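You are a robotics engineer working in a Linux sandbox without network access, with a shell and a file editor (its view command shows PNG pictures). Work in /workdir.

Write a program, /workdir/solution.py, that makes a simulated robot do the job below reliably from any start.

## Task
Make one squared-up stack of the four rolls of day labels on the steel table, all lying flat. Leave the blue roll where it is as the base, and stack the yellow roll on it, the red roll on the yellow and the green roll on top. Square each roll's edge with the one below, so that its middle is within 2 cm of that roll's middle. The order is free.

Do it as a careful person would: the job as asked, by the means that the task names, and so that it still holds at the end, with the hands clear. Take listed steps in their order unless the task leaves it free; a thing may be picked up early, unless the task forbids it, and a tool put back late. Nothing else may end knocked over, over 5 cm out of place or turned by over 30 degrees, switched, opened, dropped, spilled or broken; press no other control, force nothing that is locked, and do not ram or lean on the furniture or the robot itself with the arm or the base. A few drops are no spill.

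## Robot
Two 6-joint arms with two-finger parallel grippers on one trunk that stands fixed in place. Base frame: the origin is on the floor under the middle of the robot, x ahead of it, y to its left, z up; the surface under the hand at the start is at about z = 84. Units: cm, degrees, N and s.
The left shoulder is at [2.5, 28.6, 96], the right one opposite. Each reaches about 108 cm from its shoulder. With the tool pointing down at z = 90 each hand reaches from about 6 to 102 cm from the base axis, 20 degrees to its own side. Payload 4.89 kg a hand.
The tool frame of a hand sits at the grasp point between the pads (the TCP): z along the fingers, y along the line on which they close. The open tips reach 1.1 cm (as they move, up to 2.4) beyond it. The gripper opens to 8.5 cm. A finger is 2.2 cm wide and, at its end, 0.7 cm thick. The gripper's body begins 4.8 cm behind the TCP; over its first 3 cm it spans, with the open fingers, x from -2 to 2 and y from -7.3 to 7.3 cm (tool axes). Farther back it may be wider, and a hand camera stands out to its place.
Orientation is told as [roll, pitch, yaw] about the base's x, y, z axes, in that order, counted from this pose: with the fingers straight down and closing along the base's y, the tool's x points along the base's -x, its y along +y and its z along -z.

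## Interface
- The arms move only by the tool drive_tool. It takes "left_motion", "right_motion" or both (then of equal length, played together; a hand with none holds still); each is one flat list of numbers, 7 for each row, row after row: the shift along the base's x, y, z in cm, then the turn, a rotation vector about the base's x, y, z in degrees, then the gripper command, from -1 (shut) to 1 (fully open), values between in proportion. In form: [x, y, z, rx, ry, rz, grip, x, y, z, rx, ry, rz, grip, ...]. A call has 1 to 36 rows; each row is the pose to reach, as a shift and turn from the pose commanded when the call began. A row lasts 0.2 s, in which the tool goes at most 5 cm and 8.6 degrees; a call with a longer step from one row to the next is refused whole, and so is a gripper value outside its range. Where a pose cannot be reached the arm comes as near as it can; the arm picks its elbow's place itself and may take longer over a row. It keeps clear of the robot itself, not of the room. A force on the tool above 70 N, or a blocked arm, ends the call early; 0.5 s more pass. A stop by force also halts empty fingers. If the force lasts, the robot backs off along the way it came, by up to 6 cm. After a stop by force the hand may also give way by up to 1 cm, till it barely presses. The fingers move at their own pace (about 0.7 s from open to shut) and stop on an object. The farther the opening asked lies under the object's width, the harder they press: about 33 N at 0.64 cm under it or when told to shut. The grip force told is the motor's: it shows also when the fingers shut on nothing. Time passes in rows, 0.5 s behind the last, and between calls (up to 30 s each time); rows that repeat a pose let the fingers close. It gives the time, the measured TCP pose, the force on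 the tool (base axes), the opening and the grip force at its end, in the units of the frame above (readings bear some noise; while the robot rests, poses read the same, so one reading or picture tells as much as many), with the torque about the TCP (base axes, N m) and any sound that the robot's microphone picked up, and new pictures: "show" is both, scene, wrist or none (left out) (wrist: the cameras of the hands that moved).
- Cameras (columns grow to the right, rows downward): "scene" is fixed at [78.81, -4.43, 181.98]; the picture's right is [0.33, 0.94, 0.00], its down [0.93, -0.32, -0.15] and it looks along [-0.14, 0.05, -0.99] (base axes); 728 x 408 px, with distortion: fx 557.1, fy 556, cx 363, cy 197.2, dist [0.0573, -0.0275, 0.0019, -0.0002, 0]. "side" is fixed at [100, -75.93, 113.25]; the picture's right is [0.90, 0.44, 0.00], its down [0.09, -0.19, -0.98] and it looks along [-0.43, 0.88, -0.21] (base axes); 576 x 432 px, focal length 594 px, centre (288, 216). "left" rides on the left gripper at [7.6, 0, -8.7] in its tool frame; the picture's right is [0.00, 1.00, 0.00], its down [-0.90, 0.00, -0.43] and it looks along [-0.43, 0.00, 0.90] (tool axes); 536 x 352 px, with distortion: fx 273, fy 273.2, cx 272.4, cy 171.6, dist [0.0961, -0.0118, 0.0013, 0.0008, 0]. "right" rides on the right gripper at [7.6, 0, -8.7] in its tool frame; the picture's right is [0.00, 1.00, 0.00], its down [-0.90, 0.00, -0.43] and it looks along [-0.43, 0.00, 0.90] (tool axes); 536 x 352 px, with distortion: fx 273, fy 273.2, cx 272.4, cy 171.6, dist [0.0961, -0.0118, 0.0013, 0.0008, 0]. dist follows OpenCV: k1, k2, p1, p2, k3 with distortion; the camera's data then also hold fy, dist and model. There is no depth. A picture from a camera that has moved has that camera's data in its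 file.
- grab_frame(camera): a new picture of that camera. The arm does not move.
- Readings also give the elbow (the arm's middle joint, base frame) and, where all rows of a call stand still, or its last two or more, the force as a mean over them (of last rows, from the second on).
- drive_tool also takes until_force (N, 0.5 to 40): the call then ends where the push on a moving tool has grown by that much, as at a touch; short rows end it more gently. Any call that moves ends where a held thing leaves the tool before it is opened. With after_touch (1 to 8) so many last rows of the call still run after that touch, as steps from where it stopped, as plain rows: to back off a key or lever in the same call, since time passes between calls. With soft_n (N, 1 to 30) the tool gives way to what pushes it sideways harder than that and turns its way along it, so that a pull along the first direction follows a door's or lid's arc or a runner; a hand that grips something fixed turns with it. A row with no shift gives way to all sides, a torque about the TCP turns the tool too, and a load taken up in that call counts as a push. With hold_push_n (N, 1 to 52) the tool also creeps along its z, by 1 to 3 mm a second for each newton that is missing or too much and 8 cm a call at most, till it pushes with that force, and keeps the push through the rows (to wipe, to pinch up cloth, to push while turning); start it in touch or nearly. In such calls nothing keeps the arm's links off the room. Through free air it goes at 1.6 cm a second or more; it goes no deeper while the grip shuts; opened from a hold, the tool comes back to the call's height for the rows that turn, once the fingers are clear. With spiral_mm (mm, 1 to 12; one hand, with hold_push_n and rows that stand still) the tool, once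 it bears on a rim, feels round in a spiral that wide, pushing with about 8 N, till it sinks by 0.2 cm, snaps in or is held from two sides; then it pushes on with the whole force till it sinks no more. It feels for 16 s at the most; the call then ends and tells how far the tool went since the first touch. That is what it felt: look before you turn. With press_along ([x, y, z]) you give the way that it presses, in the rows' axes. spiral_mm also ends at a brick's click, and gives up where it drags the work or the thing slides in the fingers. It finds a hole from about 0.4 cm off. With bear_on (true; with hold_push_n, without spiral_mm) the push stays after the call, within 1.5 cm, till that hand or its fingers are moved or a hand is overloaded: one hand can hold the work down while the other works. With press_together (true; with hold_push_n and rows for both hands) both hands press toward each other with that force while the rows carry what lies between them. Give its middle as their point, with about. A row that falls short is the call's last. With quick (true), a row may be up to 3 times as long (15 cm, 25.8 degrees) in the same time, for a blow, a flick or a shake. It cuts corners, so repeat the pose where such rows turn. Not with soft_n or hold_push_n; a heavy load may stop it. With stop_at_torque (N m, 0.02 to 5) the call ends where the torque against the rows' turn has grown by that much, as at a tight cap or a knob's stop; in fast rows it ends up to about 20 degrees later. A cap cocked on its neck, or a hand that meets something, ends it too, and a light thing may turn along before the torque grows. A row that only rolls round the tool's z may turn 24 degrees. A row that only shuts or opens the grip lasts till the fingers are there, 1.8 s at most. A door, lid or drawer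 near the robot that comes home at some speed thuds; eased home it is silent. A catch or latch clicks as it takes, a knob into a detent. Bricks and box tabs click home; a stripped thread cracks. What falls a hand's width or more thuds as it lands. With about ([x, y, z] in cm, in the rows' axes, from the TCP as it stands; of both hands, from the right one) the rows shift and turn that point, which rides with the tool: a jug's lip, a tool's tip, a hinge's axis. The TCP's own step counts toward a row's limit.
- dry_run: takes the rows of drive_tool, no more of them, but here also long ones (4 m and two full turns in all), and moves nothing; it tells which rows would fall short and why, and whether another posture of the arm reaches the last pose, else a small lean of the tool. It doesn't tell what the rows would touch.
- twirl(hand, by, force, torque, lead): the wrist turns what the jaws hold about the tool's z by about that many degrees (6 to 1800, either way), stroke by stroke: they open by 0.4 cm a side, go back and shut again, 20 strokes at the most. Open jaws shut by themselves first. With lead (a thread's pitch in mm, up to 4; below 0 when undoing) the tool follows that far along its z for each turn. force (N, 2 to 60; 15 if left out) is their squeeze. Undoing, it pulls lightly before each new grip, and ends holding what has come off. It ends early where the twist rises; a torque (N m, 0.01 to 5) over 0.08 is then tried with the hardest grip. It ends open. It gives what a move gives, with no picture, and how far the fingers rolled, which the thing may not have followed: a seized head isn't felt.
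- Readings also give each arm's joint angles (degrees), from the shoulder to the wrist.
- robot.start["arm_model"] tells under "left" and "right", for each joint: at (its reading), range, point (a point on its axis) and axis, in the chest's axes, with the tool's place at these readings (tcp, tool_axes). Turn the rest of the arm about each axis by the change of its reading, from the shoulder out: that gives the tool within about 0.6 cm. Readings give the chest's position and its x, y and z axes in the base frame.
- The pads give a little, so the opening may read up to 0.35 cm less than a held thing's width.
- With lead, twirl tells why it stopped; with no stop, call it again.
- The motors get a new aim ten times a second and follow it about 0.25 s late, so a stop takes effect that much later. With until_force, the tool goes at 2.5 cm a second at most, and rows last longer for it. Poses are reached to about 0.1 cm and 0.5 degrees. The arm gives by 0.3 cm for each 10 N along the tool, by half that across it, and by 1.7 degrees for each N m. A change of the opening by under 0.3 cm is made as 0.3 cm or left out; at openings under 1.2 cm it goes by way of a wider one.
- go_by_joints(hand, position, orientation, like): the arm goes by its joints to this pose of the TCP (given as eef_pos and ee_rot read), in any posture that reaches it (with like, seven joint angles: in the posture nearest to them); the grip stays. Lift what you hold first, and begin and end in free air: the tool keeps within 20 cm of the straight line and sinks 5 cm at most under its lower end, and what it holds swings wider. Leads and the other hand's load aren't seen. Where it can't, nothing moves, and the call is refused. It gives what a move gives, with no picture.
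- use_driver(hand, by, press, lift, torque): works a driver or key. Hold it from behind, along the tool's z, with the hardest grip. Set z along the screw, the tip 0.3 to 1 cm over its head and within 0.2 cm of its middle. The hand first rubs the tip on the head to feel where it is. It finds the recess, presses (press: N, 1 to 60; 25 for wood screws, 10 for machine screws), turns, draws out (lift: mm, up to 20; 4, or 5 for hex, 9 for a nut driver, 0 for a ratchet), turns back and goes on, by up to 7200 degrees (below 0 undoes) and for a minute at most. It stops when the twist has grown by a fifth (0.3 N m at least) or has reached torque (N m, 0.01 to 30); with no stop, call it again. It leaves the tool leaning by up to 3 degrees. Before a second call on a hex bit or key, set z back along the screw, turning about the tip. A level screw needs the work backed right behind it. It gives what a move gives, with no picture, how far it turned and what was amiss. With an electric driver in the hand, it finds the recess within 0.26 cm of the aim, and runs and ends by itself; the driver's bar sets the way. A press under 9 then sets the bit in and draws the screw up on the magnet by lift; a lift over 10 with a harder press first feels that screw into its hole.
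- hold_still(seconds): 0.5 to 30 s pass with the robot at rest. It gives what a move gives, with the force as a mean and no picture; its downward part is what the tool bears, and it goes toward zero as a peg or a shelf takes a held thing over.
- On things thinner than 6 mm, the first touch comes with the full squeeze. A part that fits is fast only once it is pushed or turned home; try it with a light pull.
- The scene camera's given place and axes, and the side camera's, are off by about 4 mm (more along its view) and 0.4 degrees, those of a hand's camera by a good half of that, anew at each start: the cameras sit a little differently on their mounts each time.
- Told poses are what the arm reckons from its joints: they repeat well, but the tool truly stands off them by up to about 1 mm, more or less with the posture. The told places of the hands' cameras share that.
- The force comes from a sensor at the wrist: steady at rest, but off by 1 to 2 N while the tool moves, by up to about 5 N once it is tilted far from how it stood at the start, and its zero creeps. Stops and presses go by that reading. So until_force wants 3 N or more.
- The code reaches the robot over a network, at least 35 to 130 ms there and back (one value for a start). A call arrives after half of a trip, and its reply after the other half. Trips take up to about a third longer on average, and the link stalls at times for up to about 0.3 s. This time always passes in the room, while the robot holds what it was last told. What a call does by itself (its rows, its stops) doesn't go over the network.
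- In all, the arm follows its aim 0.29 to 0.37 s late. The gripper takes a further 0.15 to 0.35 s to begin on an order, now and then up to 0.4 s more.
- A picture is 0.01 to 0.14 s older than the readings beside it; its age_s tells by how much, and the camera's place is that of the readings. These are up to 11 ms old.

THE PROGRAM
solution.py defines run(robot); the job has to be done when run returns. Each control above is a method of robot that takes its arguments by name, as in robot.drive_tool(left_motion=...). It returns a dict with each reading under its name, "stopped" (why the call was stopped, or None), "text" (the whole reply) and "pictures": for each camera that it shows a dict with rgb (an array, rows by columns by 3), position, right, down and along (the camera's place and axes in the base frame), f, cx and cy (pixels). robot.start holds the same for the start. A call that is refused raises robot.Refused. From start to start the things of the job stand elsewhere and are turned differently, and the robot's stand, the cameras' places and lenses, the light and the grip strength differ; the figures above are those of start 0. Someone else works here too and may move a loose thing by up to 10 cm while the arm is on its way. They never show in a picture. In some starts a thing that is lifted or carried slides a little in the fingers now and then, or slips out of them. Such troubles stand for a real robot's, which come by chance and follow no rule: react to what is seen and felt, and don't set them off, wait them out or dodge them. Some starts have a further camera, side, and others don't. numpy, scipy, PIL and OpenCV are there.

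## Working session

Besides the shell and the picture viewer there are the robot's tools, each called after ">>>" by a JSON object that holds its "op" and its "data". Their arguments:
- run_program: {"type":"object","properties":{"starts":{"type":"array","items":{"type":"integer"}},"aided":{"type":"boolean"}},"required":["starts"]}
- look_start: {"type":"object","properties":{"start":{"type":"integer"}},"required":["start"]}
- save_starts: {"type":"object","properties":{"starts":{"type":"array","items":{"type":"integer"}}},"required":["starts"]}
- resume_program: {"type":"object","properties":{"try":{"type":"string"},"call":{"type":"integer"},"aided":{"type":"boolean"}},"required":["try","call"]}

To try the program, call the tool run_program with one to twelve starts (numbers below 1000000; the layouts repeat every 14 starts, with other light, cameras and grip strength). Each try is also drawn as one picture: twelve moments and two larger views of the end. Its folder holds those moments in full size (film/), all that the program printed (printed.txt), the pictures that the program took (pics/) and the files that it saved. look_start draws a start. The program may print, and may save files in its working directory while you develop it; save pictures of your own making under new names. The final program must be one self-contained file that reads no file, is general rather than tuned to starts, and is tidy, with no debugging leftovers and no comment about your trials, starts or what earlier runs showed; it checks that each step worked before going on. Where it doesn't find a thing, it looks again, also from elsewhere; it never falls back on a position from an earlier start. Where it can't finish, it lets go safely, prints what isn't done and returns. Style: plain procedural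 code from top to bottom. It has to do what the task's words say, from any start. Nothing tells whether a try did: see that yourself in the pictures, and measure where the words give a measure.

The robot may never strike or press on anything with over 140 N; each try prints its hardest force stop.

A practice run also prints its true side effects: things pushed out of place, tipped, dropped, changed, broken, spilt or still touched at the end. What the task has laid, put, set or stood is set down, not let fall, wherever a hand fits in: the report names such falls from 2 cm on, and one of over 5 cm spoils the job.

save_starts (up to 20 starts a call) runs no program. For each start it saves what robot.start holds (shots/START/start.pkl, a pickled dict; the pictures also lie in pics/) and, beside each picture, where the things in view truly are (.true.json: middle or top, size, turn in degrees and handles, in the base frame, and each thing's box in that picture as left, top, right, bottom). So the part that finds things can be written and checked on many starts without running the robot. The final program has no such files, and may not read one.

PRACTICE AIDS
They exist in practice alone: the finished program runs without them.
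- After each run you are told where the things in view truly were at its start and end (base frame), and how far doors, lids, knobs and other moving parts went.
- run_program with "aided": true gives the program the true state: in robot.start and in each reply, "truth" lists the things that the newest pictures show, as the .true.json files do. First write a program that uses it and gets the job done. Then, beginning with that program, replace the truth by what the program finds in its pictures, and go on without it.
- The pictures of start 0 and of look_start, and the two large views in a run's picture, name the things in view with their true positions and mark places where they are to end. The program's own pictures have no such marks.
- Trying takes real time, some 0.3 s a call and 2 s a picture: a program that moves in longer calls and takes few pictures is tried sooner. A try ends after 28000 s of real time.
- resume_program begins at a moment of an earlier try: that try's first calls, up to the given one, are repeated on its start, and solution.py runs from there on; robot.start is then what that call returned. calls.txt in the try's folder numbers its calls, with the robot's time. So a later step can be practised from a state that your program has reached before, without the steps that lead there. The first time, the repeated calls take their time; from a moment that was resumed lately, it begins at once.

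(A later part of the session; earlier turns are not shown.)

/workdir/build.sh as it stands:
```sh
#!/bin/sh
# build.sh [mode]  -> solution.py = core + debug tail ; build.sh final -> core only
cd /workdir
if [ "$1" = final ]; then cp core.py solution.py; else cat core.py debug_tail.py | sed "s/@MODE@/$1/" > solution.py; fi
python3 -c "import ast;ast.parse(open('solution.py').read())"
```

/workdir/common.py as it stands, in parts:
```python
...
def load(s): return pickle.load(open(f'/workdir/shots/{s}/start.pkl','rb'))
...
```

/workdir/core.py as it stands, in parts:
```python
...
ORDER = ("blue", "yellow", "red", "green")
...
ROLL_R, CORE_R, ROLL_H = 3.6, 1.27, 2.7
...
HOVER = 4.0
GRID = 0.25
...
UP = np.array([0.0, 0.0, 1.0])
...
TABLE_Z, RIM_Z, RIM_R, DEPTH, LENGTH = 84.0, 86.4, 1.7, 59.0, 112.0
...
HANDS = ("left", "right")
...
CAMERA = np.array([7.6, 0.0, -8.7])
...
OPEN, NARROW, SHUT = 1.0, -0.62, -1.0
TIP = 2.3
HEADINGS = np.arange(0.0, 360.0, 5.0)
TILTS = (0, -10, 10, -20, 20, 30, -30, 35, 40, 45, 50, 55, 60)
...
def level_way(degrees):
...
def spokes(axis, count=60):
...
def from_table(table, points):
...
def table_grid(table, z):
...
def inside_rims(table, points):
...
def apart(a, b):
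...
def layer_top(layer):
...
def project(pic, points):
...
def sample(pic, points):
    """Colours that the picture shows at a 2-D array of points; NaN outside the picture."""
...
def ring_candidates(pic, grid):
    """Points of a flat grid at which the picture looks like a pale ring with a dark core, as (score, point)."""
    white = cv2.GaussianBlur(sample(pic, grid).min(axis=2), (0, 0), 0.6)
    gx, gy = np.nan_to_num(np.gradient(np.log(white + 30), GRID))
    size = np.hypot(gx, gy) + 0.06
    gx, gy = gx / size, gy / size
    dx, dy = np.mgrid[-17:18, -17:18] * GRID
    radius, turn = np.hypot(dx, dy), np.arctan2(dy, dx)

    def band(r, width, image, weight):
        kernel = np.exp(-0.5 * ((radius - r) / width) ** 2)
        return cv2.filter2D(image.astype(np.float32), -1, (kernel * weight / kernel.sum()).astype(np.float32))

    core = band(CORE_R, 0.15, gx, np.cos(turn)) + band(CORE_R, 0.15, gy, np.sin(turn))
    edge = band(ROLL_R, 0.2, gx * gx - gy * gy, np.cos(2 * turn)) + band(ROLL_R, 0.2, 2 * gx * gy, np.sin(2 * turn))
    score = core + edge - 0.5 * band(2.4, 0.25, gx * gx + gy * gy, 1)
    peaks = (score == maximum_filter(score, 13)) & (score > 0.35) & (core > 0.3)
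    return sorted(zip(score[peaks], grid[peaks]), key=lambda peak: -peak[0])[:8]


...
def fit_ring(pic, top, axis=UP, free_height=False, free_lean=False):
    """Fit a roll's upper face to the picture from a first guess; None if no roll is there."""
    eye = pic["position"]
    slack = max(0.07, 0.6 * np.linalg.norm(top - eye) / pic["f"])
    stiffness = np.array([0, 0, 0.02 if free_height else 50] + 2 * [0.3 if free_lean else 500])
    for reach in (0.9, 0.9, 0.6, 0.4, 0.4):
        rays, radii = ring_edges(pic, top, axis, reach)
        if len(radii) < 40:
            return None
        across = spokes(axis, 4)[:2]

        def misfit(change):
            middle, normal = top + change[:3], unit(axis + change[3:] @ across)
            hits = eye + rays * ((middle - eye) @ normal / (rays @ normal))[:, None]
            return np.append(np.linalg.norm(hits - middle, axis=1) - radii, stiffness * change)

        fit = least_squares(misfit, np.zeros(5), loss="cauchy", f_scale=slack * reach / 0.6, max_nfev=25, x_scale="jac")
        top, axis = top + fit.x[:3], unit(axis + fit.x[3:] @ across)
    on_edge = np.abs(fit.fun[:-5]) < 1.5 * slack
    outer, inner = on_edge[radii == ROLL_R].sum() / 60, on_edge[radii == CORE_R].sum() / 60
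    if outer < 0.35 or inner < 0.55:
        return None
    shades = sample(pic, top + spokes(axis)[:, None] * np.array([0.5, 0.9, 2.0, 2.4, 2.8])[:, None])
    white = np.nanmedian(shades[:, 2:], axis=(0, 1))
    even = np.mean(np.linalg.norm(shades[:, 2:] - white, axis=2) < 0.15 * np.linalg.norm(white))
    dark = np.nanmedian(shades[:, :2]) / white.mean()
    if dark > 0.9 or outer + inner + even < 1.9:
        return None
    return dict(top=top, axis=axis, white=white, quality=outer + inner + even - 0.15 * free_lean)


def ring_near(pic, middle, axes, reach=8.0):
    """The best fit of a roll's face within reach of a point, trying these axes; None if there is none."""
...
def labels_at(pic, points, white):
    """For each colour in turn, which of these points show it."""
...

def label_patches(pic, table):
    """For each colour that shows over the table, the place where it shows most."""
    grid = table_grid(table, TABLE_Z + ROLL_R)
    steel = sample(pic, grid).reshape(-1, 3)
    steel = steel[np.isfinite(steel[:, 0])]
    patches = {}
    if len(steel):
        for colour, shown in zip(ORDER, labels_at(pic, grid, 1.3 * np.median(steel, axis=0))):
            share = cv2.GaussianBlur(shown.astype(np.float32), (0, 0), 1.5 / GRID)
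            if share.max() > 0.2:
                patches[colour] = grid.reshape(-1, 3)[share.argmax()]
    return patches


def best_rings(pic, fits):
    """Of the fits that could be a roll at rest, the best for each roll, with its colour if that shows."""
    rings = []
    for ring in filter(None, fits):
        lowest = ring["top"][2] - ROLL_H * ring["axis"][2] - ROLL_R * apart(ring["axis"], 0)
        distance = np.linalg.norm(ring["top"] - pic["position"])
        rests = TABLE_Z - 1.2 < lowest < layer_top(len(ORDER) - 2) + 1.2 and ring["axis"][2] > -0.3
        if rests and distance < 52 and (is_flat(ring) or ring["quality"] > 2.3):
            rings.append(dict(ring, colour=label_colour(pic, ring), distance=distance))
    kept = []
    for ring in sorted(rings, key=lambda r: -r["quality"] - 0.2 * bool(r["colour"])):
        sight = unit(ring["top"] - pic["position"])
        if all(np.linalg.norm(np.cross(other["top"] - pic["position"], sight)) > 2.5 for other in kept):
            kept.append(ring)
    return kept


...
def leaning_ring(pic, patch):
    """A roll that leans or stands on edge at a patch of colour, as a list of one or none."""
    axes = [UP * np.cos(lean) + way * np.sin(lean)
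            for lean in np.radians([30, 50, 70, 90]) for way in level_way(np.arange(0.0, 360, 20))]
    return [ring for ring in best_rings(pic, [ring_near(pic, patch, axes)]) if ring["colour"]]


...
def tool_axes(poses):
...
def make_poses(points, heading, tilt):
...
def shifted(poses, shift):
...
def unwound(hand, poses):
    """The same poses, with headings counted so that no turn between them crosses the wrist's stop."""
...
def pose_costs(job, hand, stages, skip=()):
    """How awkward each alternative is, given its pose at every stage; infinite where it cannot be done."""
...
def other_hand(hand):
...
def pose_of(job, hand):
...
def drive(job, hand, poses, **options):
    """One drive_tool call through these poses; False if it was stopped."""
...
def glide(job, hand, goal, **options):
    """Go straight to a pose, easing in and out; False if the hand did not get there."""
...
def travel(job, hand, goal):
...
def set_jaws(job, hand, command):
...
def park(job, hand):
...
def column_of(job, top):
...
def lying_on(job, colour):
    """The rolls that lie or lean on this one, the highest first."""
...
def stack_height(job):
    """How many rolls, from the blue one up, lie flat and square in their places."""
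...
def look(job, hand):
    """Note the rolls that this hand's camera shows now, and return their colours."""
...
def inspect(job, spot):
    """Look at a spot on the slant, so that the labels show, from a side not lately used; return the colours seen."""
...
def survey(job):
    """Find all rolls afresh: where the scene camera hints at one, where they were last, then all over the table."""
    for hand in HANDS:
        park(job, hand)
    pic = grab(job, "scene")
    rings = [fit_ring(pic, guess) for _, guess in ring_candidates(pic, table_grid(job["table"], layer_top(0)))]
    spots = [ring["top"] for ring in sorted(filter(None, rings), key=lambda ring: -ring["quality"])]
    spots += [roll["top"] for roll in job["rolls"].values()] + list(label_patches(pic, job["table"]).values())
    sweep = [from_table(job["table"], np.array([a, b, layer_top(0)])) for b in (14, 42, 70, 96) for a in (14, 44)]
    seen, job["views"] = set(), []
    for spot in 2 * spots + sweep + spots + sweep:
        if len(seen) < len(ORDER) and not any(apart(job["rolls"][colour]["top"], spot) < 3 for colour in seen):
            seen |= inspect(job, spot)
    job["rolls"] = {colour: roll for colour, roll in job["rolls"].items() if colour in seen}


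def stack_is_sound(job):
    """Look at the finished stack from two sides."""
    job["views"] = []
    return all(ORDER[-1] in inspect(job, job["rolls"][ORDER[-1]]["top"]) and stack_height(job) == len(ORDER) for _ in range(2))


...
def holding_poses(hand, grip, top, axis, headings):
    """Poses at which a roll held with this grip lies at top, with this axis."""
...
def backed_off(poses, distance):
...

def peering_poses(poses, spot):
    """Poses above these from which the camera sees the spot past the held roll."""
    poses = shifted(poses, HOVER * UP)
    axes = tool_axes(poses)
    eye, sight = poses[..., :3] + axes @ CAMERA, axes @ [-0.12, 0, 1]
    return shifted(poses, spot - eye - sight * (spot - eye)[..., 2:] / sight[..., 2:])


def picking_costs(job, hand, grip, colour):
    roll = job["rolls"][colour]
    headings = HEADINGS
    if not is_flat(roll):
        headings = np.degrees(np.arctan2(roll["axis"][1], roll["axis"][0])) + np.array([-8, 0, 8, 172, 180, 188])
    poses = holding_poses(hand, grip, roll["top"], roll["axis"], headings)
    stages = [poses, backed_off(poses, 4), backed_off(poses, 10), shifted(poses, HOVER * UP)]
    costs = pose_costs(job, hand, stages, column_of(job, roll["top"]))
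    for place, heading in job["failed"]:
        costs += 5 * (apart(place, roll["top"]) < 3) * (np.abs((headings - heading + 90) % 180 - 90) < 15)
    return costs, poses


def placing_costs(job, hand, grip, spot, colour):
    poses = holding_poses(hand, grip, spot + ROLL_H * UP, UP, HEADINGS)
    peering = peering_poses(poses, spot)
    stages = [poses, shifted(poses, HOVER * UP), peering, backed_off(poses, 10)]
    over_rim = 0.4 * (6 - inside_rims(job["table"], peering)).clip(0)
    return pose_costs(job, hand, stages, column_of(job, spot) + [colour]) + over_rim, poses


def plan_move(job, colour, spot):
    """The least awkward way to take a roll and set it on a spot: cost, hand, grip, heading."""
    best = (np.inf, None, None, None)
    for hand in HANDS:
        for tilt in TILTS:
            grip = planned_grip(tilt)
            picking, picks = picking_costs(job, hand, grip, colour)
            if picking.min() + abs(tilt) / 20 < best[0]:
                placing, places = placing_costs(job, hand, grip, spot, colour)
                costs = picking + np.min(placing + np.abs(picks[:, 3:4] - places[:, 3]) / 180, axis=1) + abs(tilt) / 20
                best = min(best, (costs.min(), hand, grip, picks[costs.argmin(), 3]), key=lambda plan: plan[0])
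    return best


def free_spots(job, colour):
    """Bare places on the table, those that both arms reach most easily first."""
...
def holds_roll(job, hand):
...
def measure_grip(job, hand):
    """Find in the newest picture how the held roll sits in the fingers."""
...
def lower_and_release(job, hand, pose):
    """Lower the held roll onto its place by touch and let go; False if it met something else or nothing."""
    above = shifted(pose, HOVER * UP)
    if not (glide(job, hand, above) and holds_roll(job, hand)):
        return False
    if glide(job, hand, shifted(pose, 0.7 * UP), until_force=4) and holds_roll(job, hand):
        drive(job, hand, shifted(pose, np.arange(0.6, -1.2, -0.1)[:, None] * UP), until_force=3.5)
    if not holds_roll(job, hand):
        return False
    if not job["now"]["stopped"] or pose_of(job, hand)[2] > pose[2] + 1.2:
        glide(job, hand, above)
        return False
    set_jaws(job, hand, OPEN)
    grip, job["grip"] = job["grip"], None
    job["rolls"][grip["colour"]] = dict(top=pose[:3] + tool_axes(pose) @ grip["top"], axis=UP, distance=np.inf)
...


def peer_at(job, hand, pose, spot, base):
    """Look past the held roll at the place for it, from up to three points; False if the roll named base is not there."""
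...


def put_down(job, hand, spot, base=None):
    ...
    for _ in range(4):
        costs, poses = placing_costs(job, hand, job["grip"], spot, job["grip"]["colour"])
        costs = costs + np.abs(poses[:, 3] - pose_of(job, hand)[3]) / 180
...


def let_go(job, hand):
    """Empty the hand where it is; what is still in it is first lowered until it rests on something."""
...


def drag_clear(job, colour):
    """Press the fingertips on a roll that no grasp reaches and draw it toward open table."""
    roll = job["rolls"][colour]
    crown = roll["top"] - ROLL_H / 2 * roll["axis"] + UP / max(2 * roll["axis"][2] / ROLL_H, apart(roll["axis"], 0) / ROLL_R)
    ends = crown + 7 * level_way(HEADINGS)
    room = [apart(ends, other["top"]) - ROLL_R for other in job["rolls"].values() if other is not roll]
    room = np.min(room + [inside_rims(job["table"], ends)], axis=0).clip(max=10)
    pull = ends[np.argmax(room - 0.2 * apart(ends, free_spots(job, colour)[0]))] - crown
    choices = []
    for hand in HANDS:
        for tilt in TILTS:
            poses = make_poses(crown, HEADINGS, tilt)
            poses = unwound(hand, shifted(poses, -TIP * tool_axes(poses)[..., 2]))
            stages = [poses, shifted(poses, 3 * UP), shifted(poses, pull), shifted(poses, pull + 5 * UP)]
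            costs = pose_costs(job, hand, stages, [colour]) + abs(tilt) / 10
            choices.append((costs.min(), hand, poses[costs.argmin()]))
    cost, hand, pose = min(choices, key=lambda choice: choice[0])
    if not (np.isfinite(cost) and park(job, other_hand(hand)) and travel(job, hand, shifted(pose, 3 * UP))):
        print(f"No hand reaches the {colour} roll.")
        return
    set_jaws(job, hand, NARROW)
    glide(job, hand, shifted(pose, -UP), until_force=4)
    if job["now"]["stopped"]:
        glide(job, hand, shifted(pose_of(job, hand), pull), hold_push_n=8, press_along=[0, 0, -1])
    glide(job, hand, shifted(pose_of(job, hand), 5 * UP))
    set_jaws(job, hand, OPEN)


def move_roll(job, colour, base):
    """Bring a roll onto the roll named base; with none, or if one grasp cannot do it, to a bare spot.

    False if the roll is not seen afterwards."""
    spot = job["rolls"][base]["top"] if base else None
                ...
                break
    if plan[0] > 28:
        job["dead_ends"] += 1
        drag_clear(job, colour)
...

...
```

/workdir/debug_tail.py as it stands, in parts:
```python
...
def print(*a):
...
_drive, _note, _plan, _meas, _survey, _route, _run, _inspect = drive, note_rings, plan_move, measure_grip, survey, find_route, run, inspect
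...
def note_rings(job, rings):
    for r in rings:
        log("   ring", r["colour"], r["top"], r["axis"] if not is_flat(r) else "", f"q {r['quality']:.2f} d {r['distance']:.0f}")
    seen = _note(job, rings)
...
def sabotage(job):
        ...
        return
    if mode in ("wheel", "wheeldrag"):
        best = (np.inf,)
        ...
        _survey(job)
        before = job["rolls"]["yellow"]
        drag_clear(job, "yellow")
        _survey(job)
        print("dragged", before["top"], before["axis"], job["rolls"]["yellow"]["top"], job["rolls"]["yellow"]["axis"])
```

View /workdir/pics/o.png

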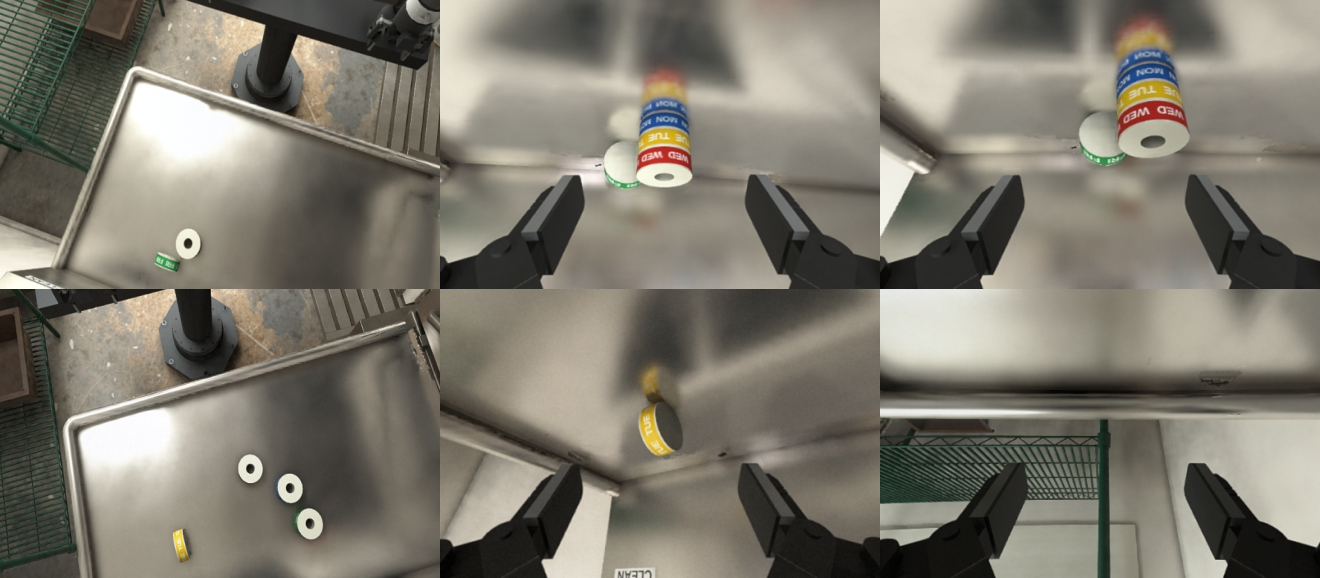

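```bash
cd /workdir && python3 - <<'E'
s=open('core.py').read()
def rep(a,b):
    global s
    assert s.count(a)==1,(s.count(a),a); s=s.replace(a,b)
rep('''look like a pale ring with a dark core''' if False else '''looks like a pale ring with a dark core, as (score, point).''','''looks like a roll's face, with or without its core, as (score, point).''')
rep('''    score = core + edge - 0.5 * band(2.4, 0.25, gx * gx + gy * gy, 1)
    peaks = (score == maximum_filter(score, 13)) & (score > 0.35) & (core > 0.3)
''','''    rough = gx * gx + gy * gy
    ring = np.where(core > 0.3, core + edge - 0.5 * band(2.4, 0.25, rough, 1), 0)
    score = np.maximum(ring, 1.3 * edge - 1.5 * band(1.5, 0.8, rough, 1))
    peaks = (score == maximum_filter(score, 13)) & (score > 0.35)
''')
rep('''        if len(radii) < 40:
''','''        if len(radii) < 35:
''')
rep('''    if outer < 0.35 or inner < 0.55:
        return None
''','')
rep('''    if dark > 0.9 or outer + inner + even < 1.9:
        return None
    return dict(top=top, axis=axis, white=white, quality=outer + inner + even - 0.15 * free_lean)''','''    cored = dark < 0.9
    quality = outer + even + (inner if cored else 0.9 * outer)
    if not (outer > 0.35 and inner > 0.55 and quality > 1.9 if cored else outer > 0.55 and even > 0.7):
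        return None
    return dict(top=top, axis=axis, white=white, cored=cored, quality=quality - 0.15 * free_lean)''')
rep('''    shades = sample(pic, top + spokes(axis)[:, None] * np.array([0.5, 0.9, 2.0, 2.4, 2.8])[:, None])
''','''    shades = sample(pic, top + spokes(axis)[:, None] * np.array([0.5, 0.9, 2.0, 2.4, 2.8])[:, None])
    if outer < 0.35 or np.isnan(shades[:, :2]).all() or np.isnan(shades[:, 2:]).all():
        return None
''')
open('core.py','w').write(s)
E
cat > t7.py <<'E'
import sys,glob,pickle,time,numpy as np,core as S
np.set_printoptions(suppress=True,precision=2,linewidth=200)
col=sys.argv[1]
for f in sys.argv[2:]:
    r=pickle.load(open(f,'rb')); pic=r['pic']
    if r['camera']=='scene' or col not in r['truth']: continue
    c=np.array(r['truth'][col]['centre']); u,v=S.project(pic,c[None]); d=np.linalg.norm(c-pic['position'])
    if d>52: continue
    p=S.label_patches(pic,r['table']).get(col); t0=time.process_time()
    rings=S.leaning_ring(pic,p) if p is not None else []
    print(f[-10:],'uv',u.round(0),v.round(0),'d %.0f'%d,'from',np.degrees(np.arctan2(*(pic['position']-c)[1::-1])).round(0),'patch',p,[(g['colour'],g['top']-1.35*g['axis']-c,g['axis'],round(g['quality'],2),g['cored']) for g in rings],round(time.process_time()-t0,1))
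E
python3 t7.py green runs/009_start16/rec04*.pkl runs/009_start16/rec05*.pkl; python3 t7.py yellow runs/009_start20/rec009.pkl runs/009_start20/rec01*.pkl runs/009_start20/rec02*.pkl
```

```text
rec040.pkl uv [228.] [200.] d 37 from 180.0 patch [113.   -17.25  87.6 ] [] 0.8
rec041.pkl uv [274.] [169.] d 32 from -180.0 patch [110.5  -17.25  87.6 ] [] 0.8
rec042.pkl uv [276.] [172.] d 32 from -119.0 patch [107.  -12.5  87.6] [] 0.8
rec044.pkl uv [413.] [198.] d 40 from -151.0 patch [112.25 -13.    87.6 ] [] 0.8
rec046.pkl uv [217.] [209.] d 40 from 148.0 patch [112.   -21.75  87.6 ] [] 0.8
rec051.pkl uv [275.] [170.] d 32 from -179.0 patch [110.5  -17.25  87.6 ] [] 0.8
rec052.pkl uv [715.] [145.] d 48 from 173.0 patch [ 73.75 -52.    87.6 ] [] 0.8
rec053.pkl uv [461.] [87.] d 25 from 163.0 patch [108.75 -17.75  87.6 ] [] 0.9
rec055.pkl uv [168.] [167.] d 31 from -164.0 patch [111.   -15.75  87.6 ] [] 0.8
rec057.pkl uv [-9.] [-9.] d 29 from 142.0 patch None [] 0.0
rec009.pkl uv [272.] [171.] d 32 from 150.0 patch [ 95.   -24.75  87.6 ] [] 0.9
rec010.pkl uv [-9.] [-9.] d 19 from -160.0 patch None [] 0.0
rec011.pkl uv [274.] [171.] d 32 from -149.0 patch [ 93.75 -20.    87.6 ] [] 1.0
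rec012.pkl uv [581.] [156.] d 44 from -145.0 patch None [] 0.0
rec014.pkl uv [407.] [153.] d 30 from -149.0 patch [ 95.25 -19.    87.6 ] [] 0.8
rec016.pkl uv [136.] [181.] d 35 from 130.0 patch [ 97.75 -28.5   87.6 ] [] 0.9
rec018.pkl uv [-9.] [-9.] d 51 from 117.0 patch None [] 0.0
rec021.pkl uv [275.] [170.] d 32 from -149.0 patch [ 94.5 -19.5  87.6] [] 0.8
rec022.pkl uv [-9.] [-9.] d 19 from -160.0 patch None [] 0.0
rec023.pkl uv [531.] [184.] d 43 from 168.0 patch [ 88.25 -21.5   87.6 ] [] 0.6
rec024.pkl uv [304.] [81.] d 21 from 130.0 patch [ 94.75 -24.25  87.6 ] [] 0.8
rec025.pkl uv [103.] [237.] d 50 from 177.0 patch [ 97.5 -22.5  87.6] [] 0.6
rec026.pkl uv [160.] [86.] d 23 from -170.0 patch [ 93.25 -21.5   87.6 ] [] 0.8
rec027.pkl uv [-9.] [-9.] d 51 from 153.0 patch None [] 0.0
rec028.pkl uv [-9.] [-9.] d 27 from 114.0 patch None [] 0.0
```

```bash
cd /workdir && python3 - <<'E'
s=open('core.py').read()
def rep(a,b):
    global s
    assert s.count(a)==1,(s.count(a),a); s=s.replace(a,b)
def swap(a,b,new):
    global s
    i=s.index(a); j=s.index(b,i) if b else len(s); s=s[:i]+new+s[j:]
swap('def label_patches','def best_rings','''def label_patches(pic, table):
    """For each colour that shows over the table, the points that make up its largest patch."""
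    grid = table_grid(table, TABLE_Z + ROLL_R)
    steel = sample(pic, grid).reshape(-1, 3)
    steel = steel[np.isfinite(steel[:, 0])]
    patches = {}
    if len(steel):
        for colour, shown in zip(ORDER, labels_at(pic, grid, 1.3 * np.median(steel, axis=0))):
            shown &= inside_rims(table, grid) > 1
            share = cv2.GaussianBlur(shown.astype(np.float32), (0, 0), 1.5 / GRID)
            if share.max() > 0.2:
                patches[colour] = grid[shown & (apart(grid, grid.reshape(-1, 3)[share.argmax()]) < 5.5)]
    return patches


def roll_on_edge(patch):
    """The roll whose labels make this patch when it stands on edge and is seen from above; None for other shapes."""
    middle = patch.mean(axis=0)
    spreads, ways = np.linalg.eigh(np.cov(patch[:, :2].T))
    axis = np.append(ways[:, 0], 0) * np.sign(ways[:, 0] @ middle[:2])
    if len(patch) * GRID ** 2 < 6 or spreads[1] < 2 * spreads[0]:
        return None
    return dict(top=middle + ROLL_H / 2 * axis, axis=axis, distance=np.inf, guessed=True)


''')
rep('''ring_near(pic, patch, axes)''','''ring_near(pic, patch.mean(axis=0), axes)''')
swap('''    spots += [roll["top"] for roll in job["rolls"].values()] + list''','def stack_is_sound','''    patches = label_patches(pic, job["table"])
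    spots += [patch.mean(axis=0) for patch in patches.values()] + [roll["top"] for roll in job["rolls"].values()]
    sweep = [from_table(job["table"], np.array([a, b, layer_top(0)])) for b in (14, 42, 70, 96) for a in (14, 44)]
    seen, job["views"] = set(), []
    for search in (2 * spots, sweep + spots + sweep):
        for spot in search:
            if len(seen) < len(ORDER) and not any(apart(job["rolls"][colour]["top"], spot) < 3 for colour in seen):
                seen |= inspect(job, spot)
        for colour, patch in patches.items():
            if colour not in seen and roll_on_edge(patch):
                job["rolls"][colour] = roll_on_edge(patch)
                seen.add(colour)
    job["rolls"] = {colour: roll for colour, roll in job["rolls"].items() if colour in seen}


''')
swap('def peering_poses','def picking_costs','''def peering_poses(poses, spot, side):
    """Poses above and beside these: the camera sees the spot, and a roll that slipped would fall clear of it."""
    poses = shifted(poses, HOVER * UP)
    axes = tool_axes(poses)
    eye, sight = poses[..., :3] + axes @ CAMERA, axes @ [-0.3, 0, 1]
    return shifted(poses, spot - eye - sight * (spot - eye)[..., 2:] / sight[..., 2:] + 8 * side * axes[..., 1])


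''')
swap('def placing_costs','def plan_move','''def placing_costs(job, hand, grip, spot, colour):
    """Costs, poses and peering poses for setting a roll on a spot, for each heading and either side."""
    poses = holding_poses(hand, grip, spot + ROLL_H * UP, UP, np.tile(HEADINGS, 2))
    peering = peering_poses(poses, spot, np.repeat([[-1], [1]], len(HEADINGS), axis=0))
    stages = [poses, shifted(poses, HOVER * UP), peering, backed_off(poses, 10)]
    over_rim = 0.4 * (6 - inside_rims(job["table"], peering)).clip(0)
    return pose_costs(job, hand, stages, column_of(job, spot) + [colour]) + over_rim, poses, peering


''')
rep('placing, places = placing_costs','placing, places, _ = placing_costs')
rep('''    above = shifted(pose, HOVER * UP)
''','''    above = shifted(pose, 2.5 * UP)
''')
swap('def peer_at','def let_go','''def peer_at(job, hand, pose, base):
    """Look past the held roll from a pose, if need be also from higher up; False if the roll named base is not seen."""
    for rise in (0, 6):
        if holds_roll(job, hand) and travel(job, hand, shifted(pose, rise * UP)) and holds_roll(job, hand):
            seen = look(job, hand)
            measure_grip(job, hand)
            if base is None or base in seen:
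                return True
    return False


def put_down(job, hand, spot, base=None):
    """Set the held roll on the roll named base, or else on the bare table at spot."""
    for _ in range(4):
        costs, poses, peering = placing_costs(job, hand, job["grip"], spot, job["grip"]["colour"])
        here = pose_of(job, hand)
        best = np.argmin(costs + np.abs(poses[:, 3] - here[3]) / 180 + apart(peering, here) / 8)
        pose = poses[best]
        if not np.isfinite(costs[best]) or not peer_at(job, hand, peering[best], base):
            return False
        if base:
            spot = job["rolls"][base]["top"]
            if ORDER[stack_height(job) - 1] != base or lying_on(job, base):
                return False
        elif any(apart(roll["top"], spot) < 11 for roll in job["rolls"].values()):
            return False
        final = holding_poses(hand, job["grip"], spot + ROLL_H * UP, UP, np.array(pose[3]))
        if np.linalg.norm(final[:3] - pose[:3]) < 2 and abs(final[4] - pose[4]) < 8 and lower_and_release(job, hand, final):
            return True
    return False


''')
swap('def drag_clear','def move_roll','''def drag_clear(job, colour):
    """Press the fingertips on a roll that cannot be gripped and draw it toward open table; one on edge tips over."""
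    roll = job["rolls"][colour]
    axis = roll["axis"]
    crown = roll["top"] - ROLL_H / 2 * axis + UP / max(2 * axis[2] / ROLL_H, apart(axis, 0) / ROLL_R)
    pulls = 7 * level_way(HEADINGS)
    room = [apart(crown + pulls, other["top"]) - ROLL_R for other in job["rolls"].values() if other is not roll]
    room = np.min(room + [inside_rims(job["table"], crown + pulls)], axis=0).clip(max=7)
    grips_well = (0.5 - axis[2]) * np.abs(pulls @ axis) - 0.1 * pulls @ axis * (-1 if job.get("flip") else 1) * (9 if job.get("flip") else 1)
    pull = pulls[np.argmax(2 * room + 2 * grips_well - 0.2 * apart(crown + pulls, free_spots(job, colour)[0]))]
    choices = []
    for hand in HANDS:
        for tilt in TILTS:
            poses = make_poses(crown, HEADINGS, tilt)
            poses = unwound(hand, shifted(poses, -TIP * tool_axes(poses)[..., 2]))
            stages = [shifted(poses, shift + rise * UP) for shift in (0, pull) for rise in (0, HOVER)]
            costs = pose_costs(job, hand, stages, [colour]) + abs(tilt) / 10
            choices.append((costs.min(), hand, poses[costs.argmin()]))
    cost, hand, pose = min(choices, key=lambda choice: choice[0])
    if not (np.isfinite(cost) and park(job, other_hand(hand)) and travel(job, hand, shifted(pose, HOVER * UP))):
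        print(f"No hand reaches the {colour} roll.")
        return
    set_jaws(job, hand, NARROW)
    glide(job, hand, shifted(pose, -1.5 * UP), until_force=4)
    if job["now"]["stopped"]:
        path = shifted(pose_of(job, hand), np.linspace(-0.4, 1, 20).clip(0)[:, None] * pull)
        drive(job, hand, path, hold_push_n=8, press_along=[0, 0, -1])
    glide(job, hand, shifted(pose, pull * bool(apart(pose_of(job, hand), pose) > 3.5) + HOVER * UP))
    set_jaws(job, hand, OPEN)


''')
rep('''    glide(job, hand, shifted(pose, pull * bool(apart(pose_of(job, hand), pose) > 3.5) + HOVER * UP))
''','''    here = pose_of(job, hand)
    glide(job, hand, shifted(here, (pose[2] + HOVER - here[2]) * UP))
''')
rep('''    if plan[0] > 28:
''','''    if plan[0] > 28 or job["rolls"][colour].get("guessed"):
''')
open('core.py','w').write(s)
d=open('debug_tail.py').read()
d=d.replace('costs, poses = placing_costs','costs, poses, _ = placing_costs')
d=d.replace('("wheel", "wheeldrag")','("wheel", "wheeldrag", "flipdrag")')
d=d.replace('''        before = job["rolls"]["yellow"]
        drag_clear(job, "yellow")
        _survey(job)
        print("dragged", before["top"], before["axis"], job["rolls"]["yellow"]["top"], job["rolls"]["yellow"]["axis"])''','''        before = job["rolls"].get("yellow")
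        if before:
            job["flip"] = mode == "flipdrag"
            drag_clear(job, "yellow")
            job["flip"] = False
            _survey(job)
        print("dragged", *[r and (r["top"], r["axis"], r.get("cored"), r.get("guessed")) for r in (before, job["rolls"].get("yellow"))])''')
d=d.replace('''f"q {r['quality']:.2f} d {r['distance']:.0f}")''','''f"q {r['quality']:.2f} d {r['distance']:.0f}", "" if r["cored"] else "PLAIN")''')
open('debug_tail.py','w').write(d)
E
./build.sh flipdrag; python3 - <<'E'
import sys; sys.path.insert(0,'/workdir')
import pickle,numpy as np,core as S
np.set_printoptions(suppress=True,precision=2)
for f in ['009_start16/rec039','009_start20/rec007','008_start23/rec008','008_start25/rec007','008_start15/rec009','008_start14/rec008']:
    r=pickle.load(open(f'/workdir/runs/{f}.pkl','rb'))
    for c,p in S.label_patches(r['pic'],r['table']).items(): print(f,c,len(p)/16,p.mean(0),S.roll_on_edge(p) and S.roll_on_edge(p)['axis'],r['truth'][c]['centre'],r['truth'][c]['tilt'])
E
```

```text
009_start16/rec039 green 13.5625 [104.51 -17.23  87.6 ] [ 1. -0. -0.] [104.0, -17.0, 87.6] 90
009_start20/rec007 yellow 15.4375 [ 92.64 -22.1   87.6 ] [ 0.06 -1.    0.  ] [93.1, -21.8, 87.6] 90
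008_start23/rec008 yellow 18.5625 [97.03 11.89 87.6 ] [ 0.79  0.62 -0.  ] [97.0, 12.7, 87.6] 90
008_start25/rec007 yellow 15.125 [ 71.49 -12.45  87.6 ] [ 0.35  0.94 -0.  ] [71.8, -11.5, 87.6] 90
008_start15/rec009 yellow 21.1875 [ 36.56 -48.58  87.6 ] [-0.75 -0.66  0.  ] [35.0, -50.6, 87.1] 33
008_start14/rec008 yellow 11.9375 [ 83.52 -14.55  87.6 ] [ 1.   -0.09 -0.  ] [85.1, -15.8, 86.9] 29
```

>>> {"op": "run_program", "data": {"starts": [28,35,38,39], "aided": true}}

```text
start 28: the program ran to its end; ended at 529 s after 193 calls; force stops 0; side effects: label roll tipped; picture: runs/010_start28/film.png
truly, at the start (base frame, cm): tuesday label roll middle [63.8, -27.5, 85.3], turned 143.0 degrees; monday label roll middle [79.4, -18.0, 85.3], turned 107.0 degrees; wednesday label roll middle [86.3, 24.1, 85.3], turned -33.0 degrees; friday label roll middle [78.4, -0.4, 85.3], turned 28.0 degrees
truly, at the end (base frame, cm): tuesday label roll middle [79.4, -17.9, 88.0], turned 133.0 degrees; monday label roll middle [79.4, -18.0, 85.3], turned 107.0 degrees; wednesday label roll middle [79.4, -17.9, 90.7], turned -39.0 degrees; friday label roll middle [79.5, -17.9, 93.4], turned 25.0 degrees
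sabotage flipdrag yellow
dragged (array([ 95.55, -20.85,  87.6 ]), array([ 0.53,  0.85, -0.  ]), None, True) (array([ 99.28, -14.61,  87.6 ]), array([ 0.55,  0.83, -0.  ]), None, True)
The yellow roll slipped out of the fingers.
The green roll slipped out of the fingers.
The four rolls are stacked.

start 35: the program ran to its end; ended at 315 s after 116 calls; force stops 0; side effects: label roll tipped; picture: runs/010_start35/film.png
truly, at the start (base frame, cm): tuesday label roll middle [80.4, -47.8, 85.3], turned -2.0 degrees; monday label roll middle [74.6, 10.0, 85.3], turned 161.0 degrees; wednesday label roll middle [93.2, 15.4, 85.3], turned 32.0 degrees; friday label roll middle [103.2, -26.9, 85.3], turned 99.0 degrees
truly, at the end (base frame, cm): tuesday label roll middle [74.6, 10.0, 88.0], turned -37.0 degrees; monday label roll middle [74.6, 10.0, 85.3], turned 161.0 degrees; wednesday label roll middle [74.6, 10.0, 90.7], turned 12.0 degrees; friday label roll middle [74.6, 9.9, 93.4], turned 119.0 degrees
truly, parts that move: dishwasher lift door slides from 0 (shut) to 440 (open) mm: 0 at the start, 0 to 0 on the way, 0 at the end
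sabotage flipdrag yellow
dragged (array([86.26, -7.97, 87.76]), array([-0.43, -0.9 ,  0.  ]), np.True_, None) (array([85.21, -9.14, 86.7 ]), array([0., 0., 1.]), np.False_, None)
The four rolls are stacked.

start 38: the program ran to its end; ended at 284 s after 116 calls; force stops 0; side effects: none; picture: runs/010_start38/film.png
truly, at the start (base frame, cm): tuesday label roll middle [81.4, -24.1, 85.3], turned -84.0 degrees; monday label roll middle [64.4, 4.4, 85.3], turned -121.0 degrees; wednesday label roll middle [80.5, 43.0, 85.3], turned 64.0 degrees; friday label roll middle [82.7, 16.5, 85.3], turned -77.0 degrees
truly, at the end (base frame, cm): tuesday label roll middle [64.6, 4.3, 88.0], turned -160.0 degrees; monday label roll middle [64.5, 4.4, 85.3], turned -121.0 degrees; wednesday label roll middle [64.6, 4.4, 90.7], turned 5.0 degrees; friday label roll middle [64.7, 4.3, 93.4], turned -77.0 degrees
truly, parts that move: dishwasher lift door slides from 0 (shut) to 440 (open) mm: 0 at the start, 0 to 0 on the way, 0 at the end
sabotage flipdrag yellow
dragged (array([93.96,  3.04, 86.7 ]), array([0., 0., 1.]), np.True_, None) (array([87.77, -0.65, 86.7 ]), array([0., 0., 1.]), np.True_, None)
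The four rolls are stacked.

start 39: the program ran to its end; ended at 290 s after 106 calls; force stops 0; side effects: none; picture: runs/010_start39/film.png
truly, at the start (base frame, cm): tuesday label roll middle [79.1, -40.1, 85.3], turned -94.0 degrees; monday label roll middle [89.9, -26.7, 85.3], turned -132.0 degrees; wednesday label roll middle [78.5, 10.4, 85.3], turned 66.0 degrees; friday label roll middle [92.9, 4.8, 85.3], turned 124.0 degrees
truly, at the end (base frame, cm): tuesday label roll middle [90.0, -26.7, 88.0], turned -60.0 degrees; monday label roll middle [89.9, -26.7, 85.3], turned -132.0 degrees; wednesday label roll middle [90.1, -26.6, 90.7], turned 66.0 degrees; friday label roll middle [90.1, -26.6, 93.4], turned 109.0 degrees
truly, parts that move: dishwasher lift door slides from 0 (shut) to 440 (open) mm: 0 at the start, 0 to 0 on the way, 0 at the end
sabotage flipdrag yellow
dragged (array([76.1 , 26.67, 87.39]), array([-0.64, -0.77, -0.01]), np.True_, None) (array([71.98, 21.1 , 87.14]), array([-0.65, -0.76, -0.  ]), np.True_, None)
The four rolls are stacked.
```

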